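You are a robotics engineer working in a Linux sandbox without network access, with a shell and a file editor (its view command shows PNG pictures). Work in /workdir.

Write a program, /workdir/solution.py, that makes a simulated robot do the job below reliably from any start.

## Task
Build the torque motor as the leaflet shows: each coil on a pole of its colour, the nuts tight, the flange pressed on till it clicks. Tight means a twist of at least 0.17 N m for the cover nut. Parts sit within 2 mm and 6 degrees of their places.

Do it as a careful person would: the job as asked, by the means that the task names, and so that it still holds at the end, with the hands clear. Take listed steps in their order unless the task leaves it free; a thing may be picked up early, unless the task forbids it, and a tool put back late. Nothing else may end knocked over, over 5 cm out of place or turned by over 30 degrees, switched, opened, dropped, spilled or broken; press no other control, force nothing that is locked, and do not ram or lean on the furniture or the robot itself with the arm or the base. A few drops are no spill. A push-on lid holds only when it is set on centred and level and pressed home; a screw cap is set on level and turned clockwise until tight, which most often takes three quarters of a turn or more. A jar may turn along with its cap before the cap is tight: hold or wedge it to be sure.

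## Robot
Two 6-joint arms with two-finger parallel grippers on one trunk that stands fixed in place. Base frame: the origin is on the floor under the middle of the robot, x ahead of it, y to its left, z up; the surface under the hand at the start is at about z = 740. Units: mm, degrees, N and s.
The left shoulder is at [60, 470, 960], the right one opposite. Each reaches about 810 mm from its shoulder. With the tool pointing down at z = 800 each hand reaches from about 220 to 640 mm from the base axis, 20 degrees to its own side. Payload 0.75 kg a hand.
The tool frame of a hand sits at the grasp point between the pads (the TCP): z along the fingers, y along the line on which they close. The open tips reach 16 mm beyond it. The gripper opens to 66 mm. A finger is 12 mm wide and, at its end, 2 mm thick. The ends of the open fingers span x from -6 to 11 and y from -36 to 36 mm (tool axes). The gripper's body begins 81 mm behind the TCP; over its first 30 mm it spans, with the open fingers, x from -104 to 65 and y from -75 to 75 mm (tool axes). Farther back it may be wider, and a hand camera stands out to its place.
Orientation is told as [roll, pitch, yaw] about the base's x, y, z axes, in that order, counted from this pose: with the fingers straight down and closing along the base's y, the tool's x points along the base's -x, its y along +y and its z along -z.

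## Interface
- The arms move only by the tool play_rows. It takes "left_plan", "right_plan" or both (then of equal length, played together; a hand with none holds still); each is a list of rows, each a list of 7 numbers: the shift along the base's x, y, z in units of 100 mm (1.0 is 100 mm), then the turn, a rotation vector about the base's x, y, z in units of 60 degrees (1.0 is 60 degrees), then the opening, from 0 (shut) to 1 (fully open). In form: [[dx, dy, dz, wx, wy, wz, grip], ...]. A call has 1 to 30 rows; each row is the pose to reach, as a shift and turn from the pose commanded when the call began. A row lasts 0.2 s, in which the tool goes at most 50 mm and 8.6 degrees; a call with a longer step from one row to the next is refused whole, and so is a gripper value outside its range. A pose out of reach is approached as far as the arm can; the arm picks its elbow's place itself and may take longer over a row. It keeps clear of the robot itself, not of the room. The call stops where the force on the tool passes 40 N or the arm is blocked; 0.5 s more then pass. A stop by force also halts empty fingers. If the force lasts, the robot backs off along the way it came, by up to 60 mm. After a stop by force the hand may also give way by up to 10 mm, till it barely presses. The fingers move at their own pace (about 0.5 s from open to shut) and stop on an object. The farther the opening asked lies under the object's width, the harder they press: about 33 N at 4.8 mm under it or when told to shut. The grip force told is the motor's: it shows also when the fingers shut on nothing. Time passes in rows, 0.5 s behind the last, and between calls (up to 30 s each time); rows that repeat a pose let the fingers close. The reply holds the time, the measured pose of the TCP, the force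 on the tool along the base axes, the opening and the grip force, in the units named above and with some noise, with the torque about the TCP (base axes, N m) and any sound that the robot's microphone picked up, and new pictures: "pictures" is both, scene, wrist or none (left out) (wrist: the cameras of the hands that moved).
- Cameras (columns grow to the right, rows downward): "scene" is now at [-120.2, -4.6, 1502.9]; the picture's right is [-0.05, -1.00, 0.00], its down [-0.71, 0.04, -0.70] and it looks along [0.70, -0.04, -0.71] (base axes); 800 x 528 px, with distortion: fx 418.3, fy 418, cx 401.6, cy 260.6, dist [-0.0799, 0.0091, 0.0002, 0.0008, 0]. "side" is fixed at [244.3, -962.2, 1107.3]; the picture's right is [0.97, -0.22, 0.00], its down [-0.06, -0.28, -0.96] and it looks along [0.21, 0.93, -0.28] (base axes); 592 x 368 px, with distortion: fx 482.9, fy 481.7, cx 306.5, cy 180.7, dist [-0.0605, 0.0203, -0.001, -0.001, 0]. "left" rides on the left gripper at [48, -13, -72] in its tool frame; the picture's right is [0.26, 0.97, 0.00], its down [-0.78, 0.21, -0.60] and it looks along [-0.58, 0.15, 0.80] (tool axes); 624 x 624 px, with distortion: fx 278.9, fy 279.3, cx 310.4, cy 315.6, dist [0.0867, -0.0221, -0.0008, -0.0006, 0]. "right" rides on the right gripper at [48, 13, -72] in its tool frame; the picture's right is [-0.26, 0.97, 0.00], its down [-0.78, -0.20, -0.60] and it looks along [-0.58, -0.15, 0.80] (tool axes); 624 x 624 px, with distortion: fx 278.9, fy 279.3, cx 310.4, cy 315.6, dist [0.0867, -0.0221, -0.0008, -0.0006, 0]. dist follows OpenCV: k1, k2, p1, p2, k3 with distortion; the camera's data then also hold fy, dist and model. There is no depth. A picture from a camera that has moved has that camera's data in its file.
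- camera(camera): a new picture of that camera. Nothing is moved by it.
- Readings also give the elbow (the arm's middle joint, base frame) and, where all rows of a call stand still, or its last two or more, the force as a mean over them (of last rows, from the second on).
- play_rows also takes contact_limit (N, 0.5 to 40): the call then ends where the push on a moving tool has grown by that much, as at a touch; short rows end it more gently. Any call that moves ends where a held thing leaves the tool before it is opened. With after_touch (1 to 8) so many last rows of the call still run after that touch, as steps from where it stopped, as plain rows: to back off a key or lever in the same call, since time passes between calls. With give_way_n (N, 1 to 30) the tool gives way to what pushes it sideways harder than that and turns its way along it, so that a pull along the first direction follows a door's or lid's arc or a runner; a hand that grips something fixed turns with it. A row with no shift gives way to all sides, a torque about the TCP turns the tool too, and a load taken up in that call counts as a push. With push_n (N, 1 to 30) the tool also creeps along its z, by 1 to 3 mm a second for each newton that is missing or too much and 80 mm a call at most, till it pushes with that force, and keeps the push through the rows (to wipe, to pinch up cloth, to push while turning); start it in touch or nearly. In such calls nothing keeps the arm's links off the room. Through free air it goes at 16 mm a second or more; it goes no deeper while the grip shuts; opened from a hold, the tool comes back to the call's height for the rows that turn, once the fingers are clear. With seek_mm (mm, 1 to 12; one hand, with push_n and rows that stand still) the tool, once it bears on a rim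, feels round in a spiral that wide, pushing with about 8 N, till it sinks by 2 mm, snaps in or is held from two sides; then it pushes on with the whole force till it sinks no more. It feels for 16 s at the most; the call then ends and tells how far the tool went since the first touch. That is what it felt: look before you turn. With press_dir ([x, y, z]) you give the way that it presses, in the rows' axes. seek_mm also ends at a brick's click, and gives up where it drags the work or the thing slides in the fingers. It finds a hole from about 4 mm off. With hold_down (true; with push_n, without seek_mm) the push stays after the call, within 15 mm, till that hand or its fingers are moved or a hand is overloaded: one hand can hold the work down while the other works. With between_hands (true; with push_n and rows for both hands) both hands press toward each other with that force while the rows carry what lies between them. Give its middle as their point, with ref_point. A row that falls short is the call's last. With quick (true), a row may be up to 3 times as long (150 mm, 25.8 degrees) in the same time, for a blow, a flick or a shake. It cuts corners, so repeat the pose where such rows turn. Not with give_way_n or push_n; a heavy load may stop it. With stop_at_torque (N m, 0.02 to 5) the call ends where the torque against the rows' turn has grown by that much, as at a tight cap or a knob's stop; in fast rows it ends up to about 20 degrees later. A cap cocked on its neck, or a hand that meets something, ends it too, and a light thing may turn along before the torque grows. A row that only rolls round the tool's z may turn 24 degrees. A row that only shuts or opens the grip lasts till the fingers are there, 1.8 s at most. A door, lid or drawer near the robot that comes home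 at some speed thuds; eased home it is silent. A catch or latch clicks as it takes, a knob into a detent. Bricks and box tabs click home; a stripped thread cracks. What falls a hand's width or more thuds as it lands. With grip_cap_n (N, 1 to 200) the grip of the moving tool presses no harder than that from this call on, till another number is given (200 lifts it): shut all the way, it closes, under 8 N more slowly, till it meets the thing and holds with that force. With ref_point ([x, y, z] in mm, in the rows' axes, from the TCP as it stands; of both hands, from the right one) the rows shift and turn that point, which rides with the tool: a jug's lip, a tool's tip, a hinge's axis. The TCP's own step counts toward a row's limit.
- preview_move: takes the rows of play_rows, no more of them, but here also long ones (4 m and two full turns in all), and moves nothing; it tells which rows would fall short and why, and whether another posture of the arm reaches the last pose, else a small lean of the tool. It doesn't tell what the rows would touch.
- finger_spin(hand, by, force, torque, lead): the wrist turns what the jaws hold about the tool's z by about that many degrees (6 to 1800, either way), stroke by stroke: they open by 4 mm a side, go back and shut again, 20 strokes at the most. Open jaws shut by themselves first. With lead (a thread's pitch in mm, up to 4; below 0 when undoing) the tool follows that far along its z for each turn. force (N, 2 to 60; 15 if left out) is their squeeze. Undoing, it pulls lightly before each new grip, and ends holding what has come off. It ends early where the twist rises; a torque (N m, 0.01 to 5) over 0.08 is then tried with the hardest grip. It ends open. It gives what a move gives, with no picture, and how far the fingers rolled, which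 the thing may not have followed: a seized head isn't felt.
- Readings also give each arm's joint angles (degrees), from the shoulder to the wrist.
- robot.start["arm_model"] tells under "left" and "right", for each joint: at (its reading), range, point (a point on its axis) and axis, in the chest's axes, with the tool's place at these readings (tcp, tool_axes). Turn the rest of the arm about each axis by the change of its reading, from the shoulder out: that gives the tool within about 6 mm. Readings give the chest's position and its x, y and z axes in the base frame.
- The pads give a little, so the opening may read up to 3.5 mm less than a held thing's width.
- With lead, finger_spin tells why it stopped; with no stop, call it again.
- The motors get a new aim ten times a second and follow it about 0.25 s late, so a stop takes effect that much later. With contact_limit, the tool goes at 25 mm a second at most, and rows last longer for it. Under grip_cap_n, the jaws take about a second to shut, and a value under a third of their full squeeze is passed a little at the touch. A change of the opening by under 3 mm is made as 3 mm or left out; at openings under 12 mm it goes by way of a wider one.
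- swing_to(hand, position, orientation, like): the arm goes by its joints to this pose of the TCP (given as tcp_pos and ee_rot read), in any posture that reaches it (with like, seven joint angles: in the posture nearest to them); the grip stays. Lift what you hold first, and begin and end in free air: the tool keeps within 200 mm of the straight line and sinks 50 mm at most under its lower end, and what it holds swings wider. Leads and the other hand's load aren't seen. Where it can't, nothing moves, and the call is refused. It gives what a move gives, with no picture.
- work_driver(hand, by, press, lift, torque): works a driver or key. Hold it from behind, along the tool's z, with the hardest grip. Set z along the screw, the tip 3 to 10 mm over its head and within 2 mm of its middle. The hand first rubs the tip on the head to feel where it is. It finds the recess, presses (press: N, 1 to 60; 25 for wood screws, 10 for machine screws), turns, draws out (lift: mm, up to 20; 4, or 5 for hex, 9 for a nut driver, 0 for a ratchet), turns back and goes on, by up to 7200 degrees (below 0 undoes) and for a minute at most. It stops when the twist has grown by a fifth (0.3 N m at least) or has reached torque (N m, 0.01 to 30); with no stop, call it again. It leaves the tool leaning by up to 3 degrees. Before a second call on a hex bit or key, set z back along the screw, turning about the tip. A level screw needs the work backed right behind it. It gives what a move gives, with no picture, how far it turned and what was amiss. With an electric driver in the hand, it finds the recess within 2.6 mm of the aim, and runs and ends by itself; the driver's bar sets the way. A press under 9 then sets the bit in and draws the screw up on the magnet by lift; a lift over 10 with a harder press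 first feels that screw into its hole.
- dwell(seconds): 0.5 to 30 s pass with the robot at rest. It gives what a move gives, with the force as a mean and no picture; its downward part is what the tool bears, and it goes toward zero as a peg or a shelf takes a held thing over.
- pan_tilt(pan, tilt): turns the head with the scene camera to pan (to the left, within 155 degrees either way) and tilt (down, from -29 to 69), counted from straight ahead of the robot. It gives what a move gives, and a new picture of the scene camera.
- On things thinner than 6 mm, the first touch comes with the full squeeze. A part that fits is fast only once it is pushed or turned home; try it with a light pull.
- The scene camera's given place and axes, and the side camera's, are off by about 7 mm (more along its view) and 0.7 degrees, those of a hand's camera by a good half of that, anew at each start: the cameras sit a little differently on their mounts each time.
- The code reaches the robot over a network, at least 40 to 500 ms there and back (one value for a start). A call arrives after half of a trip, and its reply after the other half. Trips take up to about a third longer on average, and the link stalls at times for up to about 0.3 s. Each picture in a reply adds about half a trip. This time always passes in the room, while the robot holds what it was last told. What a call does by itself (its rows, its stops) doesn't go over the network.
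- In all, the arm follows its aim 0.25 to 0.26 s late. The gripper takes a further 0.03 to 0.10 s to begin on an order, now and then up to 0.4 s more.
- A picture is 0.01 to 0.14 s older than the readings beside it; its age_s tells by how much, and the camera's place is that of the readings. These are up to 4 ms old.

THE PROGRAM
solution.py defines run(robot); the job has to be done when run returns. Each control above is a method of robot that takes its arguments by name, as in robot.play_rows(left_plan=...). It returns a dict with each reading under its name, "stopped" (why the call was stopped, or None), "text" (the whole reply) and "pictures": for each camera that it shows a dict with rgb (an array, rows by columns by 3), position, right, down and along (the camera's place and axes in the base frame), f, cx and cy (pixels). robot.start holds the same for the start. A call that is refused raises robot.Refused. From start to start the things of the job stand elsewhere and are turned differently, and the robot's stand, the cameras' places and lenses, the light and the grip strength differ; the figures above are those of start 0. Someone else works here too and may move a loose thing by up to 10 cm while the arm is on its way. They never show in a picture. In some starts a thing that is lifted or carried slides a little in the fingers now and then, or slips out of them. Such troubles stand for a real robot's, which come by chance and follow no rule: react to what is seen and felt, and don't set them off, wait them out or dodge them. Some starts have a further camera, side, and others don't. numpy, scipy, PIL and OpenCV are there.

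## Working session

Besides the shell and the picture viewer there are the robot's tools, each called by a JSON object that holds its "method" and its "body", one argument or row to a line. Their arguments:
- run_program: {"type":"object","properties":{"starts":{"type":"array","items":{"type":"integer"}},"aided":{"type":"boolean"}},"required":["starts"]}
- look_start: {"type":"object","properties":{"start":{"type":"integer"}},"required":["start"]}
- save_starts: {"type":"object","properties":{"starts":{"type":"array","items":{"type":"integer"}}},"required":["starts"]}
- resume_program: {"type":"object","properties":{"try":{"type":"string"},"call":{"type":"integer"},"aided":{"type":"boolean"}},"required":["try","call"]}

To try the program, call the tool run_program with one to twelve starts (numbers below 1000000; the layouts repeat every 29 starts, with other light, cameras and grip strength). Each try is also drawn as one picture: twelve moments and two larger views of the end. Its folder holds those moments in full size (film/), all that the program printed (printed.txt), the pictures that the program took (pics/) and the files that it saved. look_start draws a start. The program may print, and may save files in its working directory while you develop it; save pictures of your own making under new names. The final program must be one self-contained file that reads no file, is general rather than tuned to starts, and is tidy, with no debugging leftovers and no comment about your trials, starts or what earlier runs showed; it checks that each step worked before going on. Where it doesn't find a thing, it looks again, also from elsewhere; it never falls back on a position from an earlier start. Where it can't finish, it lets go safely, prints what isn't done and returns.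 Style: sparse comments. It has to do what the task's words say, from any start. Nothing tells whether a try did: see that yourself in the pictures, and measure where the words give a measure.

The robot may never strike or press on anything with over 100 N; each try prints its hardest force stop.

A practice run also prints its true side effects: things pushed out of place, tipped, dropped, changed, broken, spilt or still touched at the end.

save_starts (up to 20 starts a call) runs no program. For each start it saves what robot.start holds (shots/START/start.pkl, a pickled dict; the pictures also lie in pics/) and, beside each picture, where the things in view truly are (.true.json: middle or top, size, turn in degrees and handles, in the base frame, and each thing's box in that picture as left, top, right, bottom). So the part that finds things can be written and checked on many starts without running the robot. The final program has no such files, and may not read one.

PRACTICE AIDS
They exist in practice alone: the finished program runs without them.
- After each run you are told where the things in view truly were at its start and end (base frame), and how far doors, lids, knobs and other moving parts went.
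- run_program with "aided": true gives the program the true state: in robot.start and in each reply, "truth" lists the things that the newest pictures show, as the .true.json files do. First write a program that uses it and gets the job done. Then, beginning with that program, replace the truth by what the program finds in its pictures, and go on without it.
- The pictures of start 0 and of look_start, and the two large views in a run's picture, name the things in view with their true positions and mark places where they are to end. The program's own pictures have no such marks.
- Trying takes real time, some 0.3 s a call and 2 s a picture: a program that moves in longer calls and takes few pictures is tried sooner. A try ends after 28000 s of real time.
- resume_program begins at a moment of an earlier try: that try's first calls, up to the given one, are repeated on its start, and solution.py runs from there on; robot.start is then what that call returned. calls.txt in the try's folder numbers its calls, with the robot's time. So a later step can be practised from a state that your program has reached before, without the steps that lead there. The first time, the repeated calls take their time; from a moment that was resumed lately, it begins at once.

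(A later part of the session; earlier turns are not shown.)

```bash
cd /workdir; cat dev/src/25_parts.py
```

```text
# ---------------------------------------------------------------- the parts

def rings(*sizes, at=(0, 0)):
    return [(at[0], at[1], *size) for size in sizes]


def on_table(xy):
    return np.array([xy[0], xy[1], TABLE])


POLES = [polar(46, k * np.pi / 3) for k in range(6)]
STUDS = [polar(70, np.pi / 2 + k * 2 * np.pi / 3) for k in range(3)]
CENTRE = np.zeros(3)


@dataclass(eq=False)
class Kind:
    """A kind of part. Heights count from its foot; `gates` and `seat` from the table."""
    name: str
    shape: Shape
    face: tuple     # height and radii of the circles seen from above
    tints: list     # radius, height and possible colours of rings on it
    body: list      # radius, bottom and top of the cylinders that it fills
    width: float    # between the pads
    grip: float     # height at which it is gripped
    gates: tuple    # heights of its foot where it meets something that it slides onto
    seat: float     # height of its foot where the sliding ends
    top: tuple      # radius and height at which the fingertips can press it down
    weight: float = 0.3
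    slide: float = 0.0  # the last of the way, which it slides by itself
    falls: tuple = ()   # tilts at which it can lie after a fall

    @property
    def radius(self):
        return max(r for r, _, _ in self.body)

    @property
    def height(self):
        return max(top for _, _, top in self.body)

    @property
    def opaque(self):
        """The body without the cover's clear plate."""
        return [cylinder for cylinder in self.body if cylinder[0] < 80]

    def rest(self, axis):
        """The nearest tilt at which it stays on the table."""
        return min((0, *self.falls), key=lambda tilt: abs(tilt - slant(axis)))

    def propped(self, axis):
        """The height of its foot above the table when it rests with its axis that way."""
        return max(r * norm(axis[:2]) - z * axis[2] for r, *ends in self.body for z in ends)

    def solids(self, t, margin=0.0):
        return [(t[0], t[1], r + margin, t[2] + z0, t[2] + z1) for r, z0, z1 in self.body]


COIL_SHAPE = Shape(rings((14.5, 2, 22)), rings((15, 23.5), (8.12, 23.05), (15, 0.4), *[(14.6, z) for z in (3.15, 7.75, 16.25, 21)]),
                   1.8, rings((14.85, 21.8, 22.7)))
COLOURS = {'red': ('red',), 'yellow': ('yellow', 'orange'), 'blue': ('blue',)}
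COILS = [Kind(colour + ' coil', COIL_SHAPE, (23.5, (15, 8.15)), [(10.5, 23.5, shades), (13, 23.5, shades)], [(15, 0, 24)],
              width=30, grip=15, gates=(41,), seat=16, top=(10, 24), slide=12, falls=(90,)) for colour, shades in COLOURS.items()]
BEARING = Kind('ball bearing', Shape((), rings((15.9, 9.1), (13.25, 10), (9.1, 10), (6.45, 8.85)), 1.5),
               (9.5, (15.9, 13.25, 9.1, 6.45)), [(11.2, 10, ('red', 'orange')), (4, 5, ('green', 'dark', 'pale'))], [(16, 0, 10)],
               width=32, grip=8, gates=(65.5,), seat=44, top=(10, 10))
ROTOR = Kind('magnet rotor', Shape((), rings((58, 7.65), (55.4, 7.7), (31.3, 7.7), (20, 35.7), (11, 42.5)), 2.5,
                                   rings((21, 8, 35), (12, 35, 42))),
             (7.7, (58, 55.4, 31.3)), [(45, 7.7, ('dark', 'pale'))], [(58, 0, 8), (21, 8, 36), (12, 36, 43)],
             width=42, grip=22, gates=(65.5, 55.5), seat=44, top=(14, 36), weight=2.4)
COVER = Kind('motor cover', Shape(rings((27.9, 6, 19)), rings((82, 5.3), (27.9, 5.9), (27.9, 19.5), (21.8, 19.5))),
             (19.5, (27.9, 21.8)), [(25, 19.5, ('dark', 'pale'))], [(82, 0, 6), (28, 6, 20)],
             width=56, grip=14, gates=(80, 73), seat=56, top=(23.5, 20), weight=1.0)
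BRASS = ('yellow', 'orange', 'pale')
NUT = Kind('cover nut', Shape(rings((12.1, 8.2, 18.2), (7.45, 0, 8.2)), rings((12.1, 18.2), (3.15, 18.3), (12.1, 8.2), (7.45, 0.2), (3.2, 0)), 1.2),
           (18.2, (12.1, 3.15)), [(6, 18.2, BRASS), (9.5, 18.2, BRASS)], [(7.5, 0, 8.2), (12.5, 8.2, 18.4)],
           width=25, grip=13, gates=(73,), seat=67.5, top=(6, 18.3), falls=(58.6, 90, 180))
FLANGE = Kind('output flange', Shape(rings((27, 0, 14.1)), rings((27, 14.1), (27, 6.7), (27, 0.5)), 2),
              (14.1, (27,)), [(r, 14.1, ('red', 'orange', 'yellow')) for r in (8, 24)], [(27, 0, 15)],
              width=54, grip=9, gates=(86.5,), seat=82, top=(7, 14.2), weight=0.8)
COVER_HOLES = Shape((), [(*stud[:2], 3.45, 4.9) for stud in STUDS], 1.2, rings((28, 6, 20)))
NUT_TIGHT, NUT_PITCH = 61.3, 1.0


@dataclass(eq=False)
class Part:
    """A part on the table with its grip over t; one that has fallen lies `tilt` degrees from upright, toward `yaw`."""
    kind: Kind
    t: np.ndarray
    yaw: float = 0.0
    tilt: float = 0.0

    @classmethod
    def posed(cls, kind, R, foot):
        tilt = kind.rest(R[:, 2])
        return cls(kind, on_table(foot + kind.grip * R[:, 2]), bearing_of(R[:, 2 if tilt % 180 else 0]), tilt)

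    def follow(self, picture, fit):
        """Takes its pose from a fit; False if that does not tell the cover's yaw."""
        twist = cover_yaw(picture, fit) if self.kind is COVER else 0.0
        seen = Part.posed(self.kind, fit.R @ turn(UP * (twist or 0.0)), fit.t)
        self.t, self.yaw, self.tilt = seen.t, seen.yaw, seen.tilt
        return twist is not None

    def pose(self):
        R = turn(UP * self.yaw) @ turn([0, rad(self.tilt), 0])
        return R, self.t - self.kind.grip * R[:, 2] * FLAT + self.kind.propped(R[:, 2]) * UP


def refine(picture, shape, R, near, shifts, swivel=0.01):
    """The fit of a shape at the best of the shifts from a place."""
    best = near + shifts[search(picture, shape, R, near, shifts).argmax()]
    return Fit(picture, shape, R, best, [2, 2, 3, 0.6, 0.6, swivel], pivot=UP * 12)


def locate(picture, part, reach):
    """The fit of a part near its place; its `rise` tells how far over the table that is."""
    (R, t), shifts = part.pose(), grid(span(reach, 1), span(reach, 1), [-3, 0, 3] if reach > 5 else [0])
    fit = refine(picture, part.kind.shape, R, t, shifts, 8 if part.tilt % 180 else 0.01)
    fit.rise = fit.t[2] - t[2]
    fit.merit = fit.support * fit.in_view - abs(fit.rise) / 40
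    return fit


def fallen(picture, kind, places):
    """The fit of a part that lies fallen near one of these places, or None."""
    guesses, shifts = [], grid(span(8, 2), span(8, 2), [0])
    for near, tilt in itertools.product(places, kind.falls):
        for yaw in rad(np.arange(0, 360, 12 if tilt % 180 else 360)):
            scores = search(picture, kind.shape, *Part(kind, near, yaw, tilt).pose(), shifts, blur=1)
            guesses.append((scores.max(), Part(kind, near + shifts[scores.argmax()], yaw, tilt)))
    fits = [locate(picture, part, 2) for _, part in sorted(guesses, key=lambda g: -g[0])[:20]]
    return max((fit for fit in fits if fit.merit > 0.6), key=lambda fit: fit.merit, default=None)


def looks_like(picture, kind, fit, least):
    return fit.support > least and all(picture.colour(fit.t + circle(r, z) @ fit.R.T) in shades for r, z, shades in kind.tints)


def scan(picture, middle, reach):
    """The parts that a picture shows on the table around `middle`."""
    found, parts = [], []
    for kinds, most in ((COILS, 10), ([NUT], 8), ([BEARING], 3), ([FLANGE], 3), ([ROTOR], 2), ([COVER], 2)):
        for t in round_things(picture, *kinds[0].face, middle, reach, 1.5, most):
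            fit = locate(picture, Part(kinds[0], t), 3)
            if fit.in_view > 0.55:
                found += [(fit.support, Part(kind, on_table(fit.t))) for kind in kinds if looks_like(picture, kind, fit, 0.6)]
    for _, part in sorted(found, key=lambda f: -f[0]):
        if not any(overlap(part, other) for other in parts):
            parts.append(part)
    return parts


def overlap(a, b):
    return norm(a.t - b.t) < 0.8 * (a.kind.radius + b.kind.radius)


def cover_yaw(picture, fit, reach=60):
    """By how much the holes show the cover turned from its fit, or None if they don't show clearly."""
    yaws = rad(span(reach, 0.25))
    scores = np.array([search(picture, COVER_HOLES, fit.R @ turn(UP * yaw), fit.t, CENTRE[None])[0] for yaw in yaws])
    best = yaws[scores.argmax()]
    rival = scores[np.abs(wrap(yaws - best, rad(120))) > rad(5)].max()
    return best if scores.max() > max(0.14, 1.7 * rival) else None
```

```bash
cd /workdir; cat dev/src/30_hand.py dev/src/40_motor.py
```

```text
# ---------------------------------------------------------------- hand cameras

class Fingers:
    """The two fingers in tool axes; y counts outward from the pad."""
    LINES = np.array([[(8.84, 3.68, 13.19), (17.01, 20.84, -26.86)], [(4.09, 0.04, 16.58), (0.84, 0.12, 16.37)],
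                      [(-2.79, 0.34, 13.03), (-24.72, 6.47, -47.27)]])
    WEDGE = np.array([(7.7, 0, 16.8), (-2, 0, 16.8), (7.9, 2.4, 16.8), (-2, 2.4, 16.8), (-27.3, 7.2, -54.3), (19.5, 5.7, -39),
                      (19.8, 26.7, -40.5), (-22, 26.7, -40.5)])
    KNUCKLE = np.array([(19.5, 5.7, -39), (19.8, 26.7, -40.5), (28.8, 5.7, -49), (26, 50, -47), (26, 90, -70), (-30, 90, -75),
                        (-18.6, 7.4, -59), (-27.3, 7.2, -54.3), (-25, 10, -85), (19.7, 28, -59.5)])

    def __init__(self, opening):
        self.opening = opening

    def both(self, P):
        return [(P + [0, self.opening / 2, 0]) * [1, sign, 1] for sign in (-1, 1)]

    def points(self, eye):
        P, T = [], []
        for sign, lines in zip((-1, 1), self.both(self.LINES)):
            for (a, b), n, way in zip(lines, (24, 6, 24), (-1, 1, 1)):
                P.append(np.linspace(a, b, n))
                T.append(np.tile((b - a) / norm(b - a) * sign * way, (n, 1)))
        return np.vstack(P), np.vstack(T)

    def blank(self, picture):
        """Takes the fingers out of a picture whose pose is given in tool axes."""
        for corners in self.both(self.WEDGE) + self.both(self.KNUCKLE):
            pairs = np.array(list(itertools.combinations(corners, 2)))
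            picture.blank(np.linspace(pairs[:, 0], pairs[:, 1], 12).reshape(-1, 3))

    def hull(self):
        """Points on the fingers, their carriages, the camera and the gripper's body."""
        edges = [np.linspace(self.WEDGE[a], self.WEDGE[b], 12) for a, b in ((0, 5), (1, 4), (2, 6), (3, 7))]
        faces = [(edges[a] + edges[b]) / 2 for a, b in ((0, 1), (2, 3), (0, 2))]
        carriage = grid([24], [6, 13, 20, 27], [-46, -54, -62, -70])
        camera = [(x, y, z) for x, z in ((43, -75), (55, -66), (65, -79)) for y in span(24, 8)]
        body = [grid([30], span(75, 7.5), [-81]), grid([-30, 0], span(75, 25), [-81]), grid([-104, -70], span(22, 22), [-81])]
        return np.vstack(self.both(np.vstack(edges + faces + [carriage])) + [camera] + body)


def find_mount(data, side, opening):
    """The hand camera's pose in tool axes, measured on the fingers' outline, and how well that fitted."""
    s = 1 if side == 'left' else -1
    picture, fingers = Picture(data), Fingers(opening)
    picture.R = Rotation.from_matrix([[0.256 * s, -0.7758, -0.5767], [0.9667, 0.2055 * s, 0.1528 * s],
                                      [0, -0.5966, 0.8025]]).as_matrix()
    picture.t = np.array([48.3, -12.8 * s, -72.5])
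    P, T = fingers.points(picture.t)
    normals, shifts = picture.outline(P, T)[1], grid(*[span(12, 1)] * 3)
    shade = np.minimum(cv2.GaussianBlur(picture.lab[..., 0], (0, 0), 1.5), 45)
    contrast = np.concatenate([(sample(shade, uv - 3 * normals) - sample(shade, uv + 3 * normals)).mean(1)
                               for uv in (picture.project(P + part[:, None]) for part in np.split(shifts, 25))])
    fit = Fit(picture, fingers, EYE, shifts[contrast.argmax()], [3, 3, 3, 0.25, 0.25, 0.25], pivot=picture.t)
    return fit.R.T @ picture.R, (picture.t - fit.t) @ fit.R, fit.support


GRIP_POINT = np.array([2.5, 0.0, 11.0])


def gripping(point, R):
    return point - R @ GRIP_POINT, R


def lean_effort(lean):
    return abs(deg(lean)) / 6 + max(0, abs(deg(lean)) - 28) ** 2 / 40


def clearance(P, solids):
    """The least distance from points to upright cylinders."""
    x, y, r, z0, z1 = np.reshape(solids, (-1, 5)).T
    out, over = np.hypot(P[:, :1] - x, P[:, 1:2] - y) - r, P[:, 2:] - z1
    return (np.hypot(np.maximum(out, 0), np.maximum(over, 0)) + np.minimum(np.maximum(out, over), 0)).min(initial=99)


class Hand(Arm):
    """An arm with its camera and the part that it holds, whose pose (R, t) is kept in tool axes."""

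    def __init__(self, link, side):
        super().__init__(link, side)
        self.mount = self.kind = self.held = self.origin = None
        self.measure_mount(link.reading['pictures'][side])

    def measure_mount(self, data):
        R, t, support = find_mount(data, self.side, self.opening)
        if self.mount is None or support > self.mount_support:
            self.mount, self.mount_support = (R, t), support

    def look(self):
        self.play([], pictures='wrist')
        picture = Picture(self.link.reading['pictures'][self.side])
        picture.R, picture.t = self.mount
        Fingers(self.opening).blank(picture)
        picture.R, picture.t = self.R @ self.mount[0], self.P + self.R @ self.mount[1]
        picture.hand, picture.q, picture.tool = self, self.q, (self.P, self.R)
        return picture

    def efforts(self, point, opening, solids, lean, headings, rise, load=0.0, back=np.inf):
        """For each heading, how awkward it is to grip at `point` and to lift by `rise`; inf where it can't be done."""
        hull, costs = Fingers(opening).hull(), np.full(len(headings), np.inf)
        solids = np.array([s for s in solids if np.hypot(*(point[:2] - s[:2])) < 170 + s[2]])
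        for i, heading in enumerate(headings):
            swing = abs(wrap(heading - self.outward(point)))
            if swing > rad(126):
                continue
            P, R = gripping(point, attitude(heading, lean))
            stretch = max(self.stretch(P, R), self.stretch(P + rise * UP, R))
            if 215 < stretch < MOST_STRETCH and self.shoulder_room(P, R) > 1.2:
                body = hull @ R.T + P
                # The leaflet leans away from the line `back`.
                room = min(clearance(body, solids), (back + 0.45 * (body[:, 2] - TABLE) - body[:, 0]).min())
                if room > 0.5:
                    spare = MOST_STRAIN - self.strain(P, R, load)
                    costs[i] = (lean_effort(lean) + swing + 25 / min(room, 10) + max(0, stretch - 565) / 6
                                + 4 * max(0, 1.4 - spare) + 25 * max(0, 0.4 - spare)
                                + 3 * max(0, 5 - self.shoulder_room(P, R)) + max(0, 30 - self.wrist_bend(P, R)) / 3)
        return costs

    def reaches(self, point, R):
        """Whether it gets there from above without straightening or winding up its wrist."""
        postures = (self.inverse(*self.above(gripping(point, R), rise)) for rise in (0, 45))
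        return all(q is not None and q[4] > rad(12) and abs(q[3]) < rad(110) and abs(q[5]) < rad(165) for q in postures)

    def above(self, pose, rise):
        return self.raised(*pose, pose[0][2] + rise), pose[1]

    def foot(self):
        return self.P + self.R @ self.held[1]

    def carrying(self, point, R):
        """The pose near the attitude R in which the held part would rest on a level at `point`."""
        axis = self.held[0][:, 2]
        R = righting(R @ axis, self.kind.rest(R @ axis)) @ R
        return point + self.kind.propped(R @ axis) * UP - self.kind.grip * (R @ axis) * FLAT - R @ self.held[1], R

    def measure_held(self, picture):
        """Measures how the part sits between the fingers, and takes it out of the picture."""
        kind, R, t = self.kind, self.R @ self.held[0], self.foot()
        if not self.holds():
            raise Trouble(f'the {kind.name} is lost')
        shifts = grid(span(9, 1), [0], span(9, 1)) @ self.R.T
        t = t + shifts[search(picture, kind.shape, R, t, shifts).argmax()]
        fit = Fit(picture, kind.shape, R, t, [1.5, 0.7, 1.5, 1.5, 3, 0.01], axes=self.R, pivot=UP * kind.grip)
        if fit.support < 0.4:
            raise Trouble(f'the {kind.name} does not sit well in the fingers')
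        tilt = rotvec(fit.R @ R.T)
        doubt = rad(1.2 if kind.radius < 20 else 0.3)
        twist = kind is COVER and cover_yaw(picture, fit, 8) or 0.0
        self.held = self.R.T @ turn(tilt * max(0, 1 - doubt / (norm(tilt) + 1e-9))) @ R @ turn(UP * twist), (fit.t - self.P) @ self.R
        for r, bottom, top in kind.opaque:
            picture.blank(fit.t + np.vstack([circle(r + 1, bottom, 48), circle(r + 1, top, 48)]) @ fit.R.T)
        return fit

    def holds(self):
        return self.kind is not None and abs(self.opening - self.kind.width + 1) < 3.5

    def let_go(self):
        opening = max(self.opening + 6, 35)
        self.play([self.order(self.q)] if self.aim else [])
        self.kind, self.held, self.load = None, None, 0.0
        self.play([], opening)


# ---------------------------------------------------------------- the motor and the arms' calibration

def stator_body():
    body = rings((82, 0, 16), (9, 16, 44), (6, 44, 65.5))
    for pole in POLES:
        body += rings((8, 16, 41), at=pole)
    for stud in STUDS:
        body += rings((5.5, 16, 56), (3, 56, 73), at=stud)
    return body


def stator_outline(poles):
    solids = rings((9, 16, 43.7), (6, 43.7, 64.9))
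    circles = rings((81.8, 15.95), (81.8, 2), (9, 43.7), (6, 64.9))
    for pole in POLES if poles else ():
        solids += rings((7.95, 16, 40.5), at=pole)
        circles += rings((19.55, 16), (7.95, 40.5), at=pole)
    for stud in STUDS:
        solids += rings((5.4, 16, 55.5), (3, 55.5, 72), at=stud)
        circles += rings((5.4, 55.5), (2, 73.1), at=stud)
    return solids, circles


class Calibration:
    """Finds each arm's encoder offsets, and the stator's places (x, y, yaw), from what the hand cameras saw."""

    def __init__(self, hands):
        self.hands, self.sightings, self.places = hands, [], []

    def add(self, picture, fit, of_stator):
        spread = np.linalg.inv(fit.information + 1e-6 * np.eye(6)) * 4 + np.diag(np.r_[[0.7] * 3, rad([0.15] * 3)] ** 2)
        rows = list(range(6)) if of_stator else [2, 3, 4]
        weights = np.linalg.cholesky(np.linalg.inv(spread[np.ix_(rows, rows)])).T @ np.eye(6)[rows]
        P, R = picture.tool
        self.sightings.append((picture.hand, picture.q, R.T @ fit.R, (fit.t - P) @ R, weights,
                               len(self.places) - 1 if of_stator else None))

    def solve(self):
        for _ in range(3):
            x = np.concatenate([hand.offsets for hand in self.hands] + self.places)
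            prior = np.r_[np.full(12, 1 / rad(1.6)), np.zeros(len(x) - 12)]
            A, b = [np.diag(prior + 1e-4)], [-prior * x]
            for hand, q, R_seen, t_seen, weights, index in self.sightings:
                P, R, J = hand.true(q)
                place = np.zeros(3) if index is None else self.places[index]
                tilt = righting((R @ R_seen)[:, 2]).T if index is None else R @ R_seen @ turn(-UP * place[2])
                miss = weights @ np.r_[P + R @ t_seen - on_table(place), rotvec(tilt)]
                D, first = np.zeros((6, len(x))), 6 * self.hands.index(hand)
                D[:, first:first + 6] = np.vstack([J[:3] + np.cross(J[3:].T, R @ t_seen).T, J[3:]])
                if index is not None:
                    D[[0, 1, 5], 12 + 3 * index + np.arange(3)] = -1
                trust = 1 / np.sqrt(1 + miss @ miss / 30)
                A.append(trust * weights @ D)
                b.append(-trust * miss)
            x = x + np.linalg.lstsq(np.vstack(A), np.concatenate(b), rcond=None)[0]
            for k, hand in enumerate(self.hands):
                hand.offsets = x[6 * k:6 * k + 6]
            self.places = list(x[12:].reshape(-1, 3))
        for hand in self.hands:
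            hand.update()


class Motor:
    """The stator, where it stands, and the parts that sit on it as (kind, foot in its own axes)."""

    def __init__(self, calibration):
        self.calibration, self.fitted = calibration, []
        self.votes = np.zeros((len(POLES), len(COLOURS)))

    @property
    def t(self):
        return on_table(self.calibration.places[-1])

    @property
    def yaw(self):
        return self.calibration.places[-1][2]

    def at(self, point):
        return self.t + turn(UP * self.yaw) @ point

    def solids(self, but=None):
        own = stator_body() + [solid for kind, foot in self.fitted if foot is not but for solid in kind.solids(foot)]
        return [(*self.at([x, y, 0])[:2], r, TABLE + z0, TABLE + z1) for x, y, r, z0, z1 in own]

    def has(self, kind):
        return sum(k is kind for k, _ in self.fitted)

    def shape(self, masks=(), but=None):
        """The edges that show well on the motor as far as it is built."""
        (solids, circles), masks = stator_outline(poles=not self.has(ROTOR)), rings((81.8, 0, 16)) + list(masks)
        showing = [COVER, NUT] if self.has(COVER) else [ROTOR] if self.has(ROTOR) else COILS + [BEARING]
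        for kind, foot in self.fitted:
            if foot is not but:
                masks += [(*foot[:2], r - 0.6, foot[2] + z0, foot[2] + z1 - 1) for r, z0, z1 in kind.opaque]
            if foot is not but and kind in showing:
                solids += [(*foot[:2], r, foot[2] + z0, foot[2] + z1) for _, _, r, z0, z1 in kind.shape.solids]
                circles += [(*foot[:2], r, foot[2] + z) for _, _, r, z in kind.shape.circles]
        return Shape(solids, circles, 3, masks)

    def find(self, picture, near, reach, cell=1.5):
        """The best fit of the motor within `reach` of a place, or None; its outline repeats every third of a turn."""
        shape, shifts, fits = self.shape(), grid(span(6, 3), span(6, 3), [0]), []
        yaws = rad(np.arange(-60, 60, 4)) + (self.yaw if self.calibration.places else 0)
        for t in round_things(picture, 16, (81.8,), near, reach + 90, cell, 3):
            base = Fit(picture, Shape((), rings((81.8, 16), (81.8, 2)), 3, rings((81.8, 0, 16))), EYE, t, [6, 6, 6, 2, 2, 0.01],
                       reaches=(6, 4, 3))
            guesses = []
            for R in (base.R @ turn(UP * yaw) for yaw in yaws):
                scores = search(picture, shape, R, base.t, shifts, blur=2)
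                guesses.append((scores.max(), R, base.t + shifts[scores.argmax()]))
            fits += [Fit(picture, shape, R, t, [4, 4, 4, 2, 2, 2], reaches=(8, 6, 4, 3, 2, 2))
                     for _, R, t in sorted(guesses, key=lambda g: -g[0])[:5]]
        fit = max(fits, key=lambda fit: fit.support * fit.in_view, default=None)
        return fit if fit and fit.support > (0.4 if self.has(COVER) else 0.48) else None

    def sight(self, picture, masks=()):
        """The motor's fit close to its known place, which holds unless the picture clearly tells otherwise."""
        shape, R, t = self.shape(masks), turn(UP * self.yaw), self.t
        known = Fit(picture, shape, R, t, [0.7, 0.7, 0.7, 0.25, 0.25, 0.4], pivot=UP * 40)
        for shifts, blur in ((grid(span(6, 2), span(6, 2), span(4, 2)), 2), (grid(*[span(2, 1)] * 3), 0)):
            t = t + shifts[search(picture, shape, R, t, shifts, blur).argmax()]
        found = Fit(picture, shape, R, t, [1.5, 1.5, 1.5, 0.5, 0.5, 0.7], pivot=UP * 40)
        fit = found if found.count > 100 and found.support > known.support else known
        if fit.count > 60 and fit.support < 0.3:
            raise Trouble('the motor is not where it was')
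        return fit

    def note(self, picture, fit, leeway):
        """Learns from a fit; if it is off by more than `leeway`, the motor has moved."""
        if not self.calibration.places or norm((fit.t - self.t)[:2]) + 60 * abs(wrap(bearing_of(fit.R[:, 0]) - self.yaw)) > leeway:
            self.calibration.places.append(np.r_[fit.t[:2], bearing_of(fit.R[:, 0])])
        self.calibration.add(picture, fit, True)
        self.calibration.solve()

    def read_colours(self, picture, fit):
        for votes, pole in zip(self.votes, POLES):
            P = pole + circle(16.5, 16.2)
            P = P[~hidden(P, (picture.t - fit.t) @ fit.R, self.shape().masks)]
            colour = picture.colour(fit.t + P @ fit.R.T)
            votes += [colour in shades for shades in COLOURS.values()]

    def free_seats(self, kind):
        if kind in COILS:
            seats = [pole for pole, votes in zip(POLES, self.votes) if COILS[votes.argmax()] is kind]
        else:
            seats = STUDS if kind is NUT else [CENTRE]
        return [seat for seat in seats if not any(k is kind and norm((foot - seat)[:2]) < 5 for k, foot in self.fitted)]
```

```bash
cd /workdir; cat dev/src/50_plan.py; cat dev/debug.py; cat dev/lib.py
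```

```text
# ---------------------------------------------------------------- which hand does what, and how it leans

LEANS = rad([0, 8, 16, 22, 28, 34, 40, 45, 50])
TIPPING_LEANS = rad([-40, -30, -20, -9, 0, 10, 19, 29, 39, 50])
HEADINGS = rad(np.arange(0, 360, 10))
HAND_OVER = 12.0


@dataclass
class Move:
    """One hand takes a part with the attitude `take` and brings it with the attitude `give` to a seat or a spot."""
    cost: float
    hand: Hand
    part: Part
    take: np.ndarray
    give: np.ndarray
    seat: np.ndarray = None
    spot: np.ndarray = None


class Planner:
    """Finds the easiest way to bring a part of one kind to one of its seats."""

    def __init__(self, work, kind, to_come=()):
        self.work, self.kind, self.motor = work, kind, work.motor
        self.solids, self.known = self.motor.solids() + list(to_come), {}

    def costs(self, hand, lean, t, shift=0.0, but=None):
        """Per heading, the effort of gripping the part with its foot at t."""
        kind, key = self.kind, (hand.side, lean, *t, shift, but)
            on_motor = t[2] > TABLE
            solids = self.solids + [s for p in self.work.loose if p is not but for s in p.kind.solids(p.t, 2)]
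            opening = min(kind.width + (5 if on_motor else 12), FULL_OPEN)
            rise = TABLE + kind.gates[0] + 8 - t[2] if on_motor else kind.height + 25 - kind.grip
            back = np.inf if on_motor else max(t[0] + kind.radius + 15, self.motor.t[0] + 95 - 0.15 * abs(t - self.motor.t)[1])
            costs = hand.efforts(t + kind.grip * UP, opening, solids, lean, HEADINGS + shift, rise, kind.weight, back)
            for other, place, R in self.work.failed:
                if other is hand and norm(place - t) < 10:
                    costs += [6 * (norm(rotvec(attitude(heading, lean) @ R.T)) < rad(17)) for heading in HEADINGS + shift]
            self.known[key] = costs

    def pair(self, hand, lean, part, t, yaw=None):
        """The cheapest move of a part to t, turned to `yaw` (in thirds of a turn) if that is given; or None."""
        shift = 0.0 if yaw is None else yaw - part.yaw
        takes = self.costs(hand, lean, part.t, but=part)
        if not np.isfinite(takes).any():
            return None
        gives = self.costs(hand, lean, t, shift, but=part if t[2] == TABLE else None)
        total = takes[:, None] + gives
        if yaw is not None:
            k = np.arange(len(HEADINGS))
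            total = np.where((k[:, None] - k) % 12 == 0, total, np.inf)
        while np.isfinite(total).any():
            i, j = np.unravel_index(total.argmin(), total.shape)
            take, give = attitude(HEADINGS[i], lean), attitude(HEADINGS[j] + shift, lean)
            if not hand.reaches(part.t + self.kind.grip * UP, take):
                total[i] = takes[i] = np.inf
            elif not hand.reaches(t + self.kind.grip * UP, give):
                total[:, j] = gives[j] = np.inf
            else:
                return Move(total[i, j] + (hand is not self.work.busy), hand, part, take, give)
        return None

    def ease(self, part):
        """The least effort with which a part can be taken."""
        return min(self.costs(hand, lean, part.t, but=part).min() for hand in self.work.hands for lean in LEANS)

    def release(self, seat):
        return self.motor.at(seat + (self.kind.seat + self.kind.slide) * UP)

    def grips(self):
        """The ways to hold a part on a free seat as (effort, hand, lean, seat), easiest first."""
        grips = [(self.costs(hand, lean, self.release(seat)).min(), hand, lean, seat)
                 for hand, lean, seat in itertools.product(self.work.hands, LEANS, self.motor.free_seats(self.kind))]
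        grips = sorted((grip for grip in grips if np.isfinite(grip[0])), key=lambda grip: grip[0])
        if not grips:
            raise Trouble(f'no hand reaches the seat of the {self.kind.name}')
        hardest = max((grip[3] for grip in grips), key=lambda seat: min(g[0] for g in grips if g[3] is seat))
        return [grip for grip in grips if grip[3] is hardest or self.kind is not NUT]

    def direct(self, part, grips):
        moves = []
        for _, hand, lean, seat in grips:
            move = self.pair(hand, lean, part, self.release(seat), self.motor.yaw if self.kind is COVER else None)
            if move:
                move.seat = seat
                moves.append(move)
        return min(moves, key=lambda move: move.cost, default=None)

    def spots(self, part, hands):
        """Free places on the table, the roomiest and handiest first."""
        edge = self.work.table_edge
        others = [s for p in self.work.loose if p is not part for s in p.kind.solids(p.t)] + self.motor.solids()[:1]
        options = []
        for x, y in grid(*[np.arange(a, b, 12) for a, b in zip(edge.min(0), edge.max(0))]):
            t = on_table((x, y))
            room = clearance(t[None], others) - self.kind.radius
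            if room > 14 and cv2.pointPolygonTest(edge, (x, y), True) > 0.7 * self.kind.radius:
                far = [norm((t - hand.shoulder)[:2]) for hand in hands]
                options.append((300 / min(room, 45) + sum(max(0, d - 520) / 12 + max(0, 330 - d) / 6 for d in far), t))
        spots = []
        for _, t in sorted(options, key=lambda o: o[0]):
            spots += [t] if all(norm(t - spot) > 30 for spot in spots) else []
        return spots

    def relay(self, part, grips):
        """The cheapest move of a part to a spot from where it can be brought to its seat."""
        takers, moves = grips[:5], []
        for hand in self.work.hands:
            leans = [lean for lean in LEANS if np.isfinite(self.costs(hand, lean, part.t, but=part)).any()][:3]
            for t in self.spots(part, (hand, takers[0][1]))[:10] if leans else ():
                move = min(filter(None, (self.pair(hand, lean, part, t) for lean in leans)), key=lambda m: m.cost, default=None)
                after = move and self.direct(Part(part.kind, t, part.yaw + heading_of(move.give) - heading_of(move.take)), takers)
                if after:
                    move.spot, move.cost = t, 0.4 * move.cost + after.cost + HAND_OVER
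                    moves.append(move)
        return min(moves, key=lambda move: move.cost, default=None)

    def tippings(self, part, hand, spots, rests):
        """The moves, cheapest first, that take a fallen part across its axis and set it on a spot with one of the tilts `rests`."""
        options, grip, quarter = [], self.kind.grip * UP, len(HEADINGS) // 4
        across = [(0, 1), (2 * quarter, -1)] if part.tilt % 180 else itertools.product(range(0, len(HEADINGS), 3), (1, -1))
        for (i, way), lean, rest in itertools.product(across, TIPPING_LEANS, rests):
            then, take = lean + way * rad(part.tilt - rest), attitude(part.yaw + HEADINGS[i], lean)
            if TIPPING_LEANS[0] - 0.02 < then < TIPPING_LEANS[-1] + 0.02:
                first = self.costs(hand, lean, part.t, part.yaw, but=part)[i]
                if np.isfinite(first) and hand.reaches(part.t + grip, take):
                    options += [(first + cost + rest / 2, take, heading, then, t) for t in spots
                                for heading, cost in zip(HEADINGS, self.costs(hand, then, t, but=part)) if np.isfinite(cost)]
        for cost, take, heading, lean, t in sorted(options, key=lambda o: o[0]):
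            if hand.reaches(t + grip, attitude(heading, lean)):
                yield Move(cost, hand, part, take, attitude(heading, lean), spot=t)

    def stand_up(self, part):
        """The move that tips a fallen part toward upright, or else lays it where that can be done."""
        rests = [rest for rest in (0, *self.kind.falls) if rest < part.tilt]
        spots = {hand: self.spots(part, [hand])[:4] for hand in self.work.hands}
        moves = [next(self.tippings(part, hand, spots[hand], rests), None) for hand in spots]
        for hand in spots if not any(moves) else ():
            for move in itertools.islice(self.tippings(part, hand, spots[hand], [part.tilt]), 0, 600, 10):
                laid = Part(part.kind, move.spot, part.yaw + heading_of(move.give) - heading_of(move.take), part.tilt)
                if next(self.tippings(laid, hand, [move.spot], rests), None):
                    moves.append(move)
                    break
        if not any(moves):
            raise Trouble(f'no way was found to stand the {self.kind.name} up')
        return min(filter(None, moves), key=lambda move: move.cost)

    def best(self, parts, relay):
        """`relay` tells whether the part is set down on the way: 'never', 'always' or 'if easier'."""
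        if any(part.tilt for part in parts):
            return self.stand_up(max(parts, key=lambda part: part.tilt))
        grips = self.grips()
        moves = [] if relay == 'always' else list(filter(None, (self.direct(part, grips) for part in parts)))
        if not moves or relay != 'never' and min(move.cost for move in moves) > 2 * grips[0][0] + HAND_OVER + 3:
            moves += filter(None, (self.relay(part, grips) for part in parts))
        if not moves:
            raise Trouble(f'no way was found to bring the {self.kind.name} to its seat')
        return min(moves, key=lambda move: move.cost)


def widest_stroke(hands, point, solids):
    """The hand, lean and run of headings that turn a nut at `point` farthest with the least effort."""
    options = []
    for hand, lean in itertools.product(hands, LEANS):
        headings = hand.outward(point) + rad(np.arange(120, -121, -4))
        costs = hand.efforts(point, NUT.width + 10, solids, lean, headings, 8)
        fine = [cost < lean_effort(lean) + 14 and hand.reaches(point, attitude(h, lean)) for cost, h in zip(costs, headings)]
        runs = [list(run) for good, run in itertools.groupby(range(len(fine)), fine.__getitem__) if good]
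        run = max(runs, key=len, default=[])
        if len(run) > 4:
            options.append((400 / len(run) + costs[run].mean(), hand, lean, headings[run]))
    if not options:
        raise Trouble('no hand can turn a nut')
    return min(options, key=lambda o: o[0])[1:]


# ======== development only
import pickle, time, traceback, os, sys
np.set_printoptions(precision=2,suppress=True,linewidth=200)
LOG=[]; NOTES=[]; OUT=open('out.txt','w'); LINK=[None]; BASE=[0]
def trace(*a):
    l=LINK[0]; print(f"[{BASE[0]+len(LOG)} {l.reading['time_s']:.0f}s]",*a,file=OUT,flush=True)
_call=Link.call
def _logged(self,name,**kw):
    LINK[0]=self; real=self.robot; box=[]
    class Spy:
        Refused=real.Refused
        def __getattr__(s,n): return lambda **k: box.append(getattr(real,n)(**k)) or box[-1]
    self.robot=Spy()
    try: return _call(self,name,**kw)
    finally:
        self.robot=real
        if box: _keep(self,name,kw,box[0])
def _keep(self,name,kw,r):
    keep={k:v for k,v in r.items() if k!='text'}
    keep['pictures']={c:dict(p,rgb=cv2.imencode('.jpg',p['rgb'],[cv2.IMWRITE_JPEG_QUALITY,97,cv2.IMWRITE_JPEG_SAMPLING_FACTOR,cv2.IMWRITE_JPEG_SAMPLING_FACTOR_444])[1]) for c,p in r.get('pictures',{}).items()}
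    LOG.append((name,kw,keep,[(a.q.copy(),a.offsets.copy(),a.sag.copy()) for a in self.arms]))
    if r.get('stopped'): trace('STOPPED',r['stopped'][:130])
    extra={k:v for k,v in r.items() if k not in KEYS and k not in('truth','taken','stops so far') and 'mean force' not in k and 'joints allow' not in k and not k.startswith('stopped')}
    if extra: trace('REPLY',extra)
    return r
KEYS={'stopped','text','time_s','pictures','chest position','chest axes','head pan, tilt','arm_model'}|{s+'_'+k for s in('left','right') for k in('tcp_pos','ee_rot','force','ft_torque','opening','grip_force','joint angles','elbow')}
Link.call=_logged
_fit=Fit.__init__
def _fitted(self,picture,shape,R,t,*a,**k):
    _fit(self,picture,shape,R,t,*a,**k); self.picture=picture; self.shape=shape
Fit.__init__=_fitted
def show(fit,tag):
    p=fit.picture; P=placed(p,fit.shape,fit.R,fit.t)[0]; u=p.project(P); u=u[sample(p.free,u)>.99]
    NOTES.append((BASE[0]+len(LOG),tag,getattr(p,'index',None),u.astype(np.float32),fit.R,fit.t,p.R,p.t,fit.support))
def truth(name,near):
    tr=[t for t in LINK[0].reading.get('truth') or [] if t['name']==name]
    if not tr: return ''
    t=min(tr,key=lambda t:norm(np.array(t['centre'][:2])-near[:2])); return t['centre'],t['yaw'],t['tilt']
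def peek(hand):
    if 'truth' not in LINK[0].reading: return ''
    LINK[0].call('camera',camera=hand.side); return truth('cover nut',hand.P)
def wrapfit(owner,name,tag,what):
    f=getattr(owner,name)
    def g(*a,**k):
        r=f(*a,**k); fit=r[1] if isinstance(r,tuple) else r
        if fit is None: trace('  '+tag,'NONE'); return r
        nm=what(a); show(fit,tag+' '+nm); trace(f'  {tag} {nm} t',fit.t,'tilt',deg(rotvec(righting(fit.R[:,2]).T))[:2],f'yaw {deg(bearing_of(fit.R[:,0])):.1f} sup {fit.support:.2f}/{fit.count}',truth(nm,fit.t))
        return r
    setattr(owner,name,g)
wrapfit(Motor,'find','find',lambda a:'motor stator'); wrapfit(Motor,'sight','sight',lambda a:'motor stator'); wrapfit(Work,'approach','locate',lambda a:a[1].part.kind.name); wrapfit(Hand,'measure_held','held',lambda a:a[0].kind.name)
_measure=Bench.measure
def _measured(self,p,kind,foot):
    f=_measure(self,p,kind,foot); show(f,'measure '+kind.name); trace('measured',kind.name,round(foot[2],1),f.off,f'tilt {f.tilt:.1f} sup {f.support:.2f}/{f.count}'); return f
Bench.measure=_measured
def wrapins(name):
    f=getattr(Insertion,name)
    def g(self,*a,**k):
        r=f(self,*a,**k); trace('   ',name,*[round(x,1) for x in a[:1]],self.place(),r if r is not None else ''); return r
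    setattr(Insertion,name,g)
for _n in('hover','press','feel','enter','sink','run'): wrapins(_n)
_stroke=Screwing.stroke
def _stroked(self,*a,**k):
    r=_stroke(self,*a,**k); h=self.hand; self.total=getattr(self,'total',0)+r[0]*360
    trace('rolled',round(self.total),(h.P+h.R@GRIP_POINT-self.point)@attitude(heading_of(h.R)),h.opening,round(h.torque[2],2),r[1],peek(h) if k else ''); return r
Screwing.stroke=_stroked
_confirm=Bench.confirm
def _confirmed(self,hand,part):
    t=part.t; r=_confirm(self,hand,part); trace('  confirm',part.kind.name,hand.side,r,t[:2],part.t[:2]-t[:2]); return r
Bench.confirm=_confirmed
_fallen=fallen
def fallen(*a):
    r=_fallen(*a)
    if r: show(r,'fallen'); x=Part.posed(a[1],r.R,r.t); trace('  fallen',x.kind.name,x.t[:2],round(deg(x.yaw)),x.tilt,f'merit {r.merit:.2f}',truth(x.kind.name,x.t))
    return r
_yaw=cover_yaw
def cover_yaw(*a):
    r=_yaw(*a); trace('  cover yaw',r if r is None else round(deg(r),1)); return r
_ws=widest_stroke
def widest_stroke(*a):
    r=_ws(*a); trace('stroke',r[0].side,round(deg(r[1])),deg(r[2][[0,-1]])); return r
_look=Hand.look
def _looked(self,*a,**k):
    p=_look(self,*a,**k); p.index=(len(LOG)-1,self.side); return p
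Hand.look=_looked
_settle=Arm.settle
def _settled(self,P,R,tip,**k):
    n=len(LOG); ok=_settle(self,P,R,tip,**k); trace(f'  settle {ok:.1f}',len(LOG)-n,self.P+self.R@tip-P-R@tip,deg(rotvec(self.R@R.T))); return ok
Arm.settle=_settled
_best=Planner.best
def _planned(self,*a,**k):
    t=time.process_time(); m=_best(self,*a,**k); trace(f'  plan {self.kind.name} {m.hand.side} lean {slant(-m.take[:,2]):.0f}{'' if not m.part.tilt else (round(deg(np.arcsin(-m.take[2,0]))),round(deg(np.arcsin(-m.give[2,0]))))} take {deg(heading_of(m.take)):.0f} give {deg(heading_of(m.give)):.0f} cost {m.cost:.1f}',m.part.t[:2],'seat' if m.spot is None else 'SPOT',m.seat if m.spot is None else m.spot,f'cpu {time.process_time()-t:.1f}'); return m
Planner.best=_planned
_trouble=Trouble.__init__
def _troubled(self,*a):
    _trouble(self,*a)
    if not isinstance(self,Stopped) and LINK[0]: trace('TROUBLE',type(self).__name__,*a)
Trouble.__init__=_troubled
_observe=Bench.observe
def _observed(self,*a,**k):
    old=list(self.loose); _observe(self,*a,**k); new=[p for p in self.loose if p not in old]; gone=[p for p in old if p not in self.loose]
    if new or gone: trace('  map +',[(p.kind.name,*p.t[:2].round().astype(int).tolist()) for p in new],'-',[p.kind.name for p in gone])
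Bench.observe=_observed
ALL=COILS+[BEARING,ROTOR,COVER,NUT,FLANGE]
class _Out(pickle.Pickler):
    def persistent_id(self,o):
        if isinstance(o,Kind): return ('kind',o.name)
        if o is LINK[0].robot: return ('robot',)
        if isinstance(o,type) and globals().get(o.__name__) is o and o.__name__ in('Work','Link','Hand','Motor','Calibration','Part'): return ('class',o.__name__)
def snapshot(w):
    pics=w.link.reading.pop('pictures'); _Out(open(f'snap_{BASE[0]+len(LOG)}.pkl','wb'),2).dump(w); w.link.reading['pictures']=pics
def restore(robot,run,call):
    class _In(pickle.Unpickler):
        def persistent_load(self,p): return robot if p[0]=='robot' else globals()[p[1]] if p[0]=='class' else next(k for k in ALL if k.name==p[1])
    w=_In(open(f'/workdir/runs/{run}/snap_{call}.pkl','rb')).load(); w.link.reading.update(robot.start); LINK[0]=w.link; BASE[0]=call
    return w
_step=Work.add
def _stepped(self,kind,*a,**k):
    trace('=====',kind.name); snapshot(self); return _step(self,kind,*a,**k)
Work.add=_stepped
_run=run
def run(robot):
    t0=time.time(); LINK[0]=Link(robot)
    try: (globals().get('experiment') or _run)(robot)
    except Exception: traceback.print_exc(file=OUT); traceback.print_exc(limit=-2)
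    finally:
        import resource
        trace('real time',round(time.time()-t0),'cpu',round(time.process_time()),'MB',resource.getrusage(resource.RUSAGE_SELF).ru_maxrss//1000); pickle.dump((robot.start,LOG,NOTES),open('log.pkl','wb'))
import glob,pickle,sys
for _f in sorted(glob.glob('/workdir/dev/src/*.py')): exec(compile(open(_f).read(),_f,'exec'))
_pi=Picture.__init__
def _pinit(self,d): _pi(self,d); self.rgb=np.asarray(d['rgb'],np.float32)/255
Picture.__init__=_pinit
np.set_printoptions(precision=2,suppress=True,linewidth=200)
def overlay(pic,items,sc=2,col=(255,0,255)):
    im=cv2.resize((pic.rgb[...,::-1]*255).astype(np.uint8),None,fx=sc,fy=sc,interpolation=cv2.INTER_CUBIC)
    for shape,R,t in items:
        u=pic.project(placed(pic,shape,R,t)[0]); u=u[sample(pic.free,u)>.99]
        for x in u: cv2.circle(im,tuple(np.round((x+.5)*sc-.5).astype(int).tolist()),1,col,-1)
    return im
def cut(pic,im,t,half,size=400):
    sc=im.shape[0]/pic.rgb.shape[0]; u=pic.project(np.array(t,float))*sc; h=half*pic.focal[0]/((t-pic.t)@pic.R[:,2])*sc
    M=np.array([[size/2/h,0,size/2-u[0]*size/2/h],[0,size/2/h,size/2-u[1]*size/2/h]])
    return cv2.warpAffine(im,M,(size,size),flags=cv2.INTER_CUBIC)
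def montage(ims,n,f='/tmp/c.png'):
    ims=list(ims)+[ims[0]*0]*(-len(ims)%n); cv2.imwrite(f,np.vstack([np.hstack(ims[i:i+n]) for i in range(0,len(ims),n)]))
def load(run):
    st,log,notes=pickle.load(open(glob.glob(f"/workdir/runs/{run}log.pkl" if run.endswith("/") else f"/workdir/runs/{run}*/log.pkl")[0],'rb'))
    return st,log,notes
def pic_of(log,i,side):
    d=dict(log[i][2]['pictures'][side]); d['rgb']=cv2.imdecode(d['rgb'],1); return d
def notes_montage(run,sel,n=4,size=380,half=None,f='/tmp/c.png'):
    st,log,notes=load(run); ims=[]
    for i,tag,idx,u,R,t,pR,pt,sup in notes:
        if idx is None or not sel(i,tag): continue
        im=cv2.resize(pic_of(log,*idx)['rgb'][...,::-1],None,fx=3,fy=3,interpolation=cv2.INTER_CUBIC)
        c=(u.min(0)+u.max(0))/2*3 if len(u) else np.array([936,700]); h=(half or max(np.ptp(u,axis=0).max()*.62,40) if len(u) else 300)*3
        M=np.array([[size/2/h,0,size/2-c[0]*size/2/h],[0,size/2/h,size/2-c[1]*size/2/h]]); im=cv2.warpAffine(cv2.GaussianBlur(im,(0,0),max(h/size*.8,.1)),M,(size,size))
        for x in ((u+.5)*3-.5)@M[:,:2].T+M[:,2]: cv2.circle(im,tuple(np.round(x*16).astype(int).tolist()),12,(255,0,255),-1,cv2.LINE_AA,4)
        cv2.putText(im,f'{i} {tag} {sup:.2f}',(3,14),0,.5,(255,255,255),1); ims.append(im)
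    montage(ims,n,f)
ALL=COILS+[BEARING,ROTOR,COVER,NUT,FLANGE]
def snap(run,call):
    calls=[int(f.split('_')[-1][:-4]) for f in glob.glob(f'/workdir/runs/{run}/snap_*.pkl')]; c=max(x for x in calls if x<=call)
    class _In(pickle.Unpickler):
        def persistent_load(self,p): return None if p[0]=='robot' else globals()[p[1]] if p[0]=='class' else next(k for k in ALL if k.name==p[1])
        def find_class(self,m,n): return globals()[n] if m.startswith('<') else super().find_class(m,n)
    return _In(open(f'/workdir/runs/{run}/snap_{c}.pkl','rb')).load()
def picture_of(w,log,note):
    i,tag,idx,u,R,t,pR,pt,sup=note; hand=w.hands[idx[1]=='right']; p=Picture(pic_of(log,*idx)); p.R,p.t=hand.mount
    Fingers(log[idx[0]][2][idx[1]+'_opening']).blank(p); p.R,p.t=pR,pt; return p
def full(items,n=3,size=440,f='/tmp/c.png'):
    ims=[]
    for run,call,tg in items:
        st,log,notes=load(run); ns=[x for x in notes if x[0]==call and tg in x[1]]
        im=cv2.resize(pic_of(log,*ns[0][2])['rgb'][...,::-1],None,fx=2,fy=2)
        for note,col in zip(ns,((255,0,255),(0,255,0),(255,255,0))*3):
            for x in note[3]: cv2.circle(im,tuple(np.round(x*2+.5).astype(int).tolist()),2,col,-1)
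        im=cv2.resize(im,(size,size),interpolation=cv2.INTER_AREA); cv2.putText(im,f'{run[4:]} {call} '+' '.join(f'{x[8]:.2f}' for x in ns),(3,14),0,.5,(255,255,255),1); ims.append(im)
    montage(ims,n,f)
def picture_at(w,log,i):
    side=list(log[i][2]['pictures'])[0]; hand=w.hands[side=='right']; q,off,sag=log[i][3][side=='right']; hand.offsets=off
    P,R,_=hand.true(q); p=Picture(pic_of(log,i,side)); p.R,p.t=hand.mount; Fingers(log[i][2][side+'_opening']).blank(p); p.R,p.t=R@hand.mount[0],P+R@hand.mount[1]; p.tool=P,R
    return p
```

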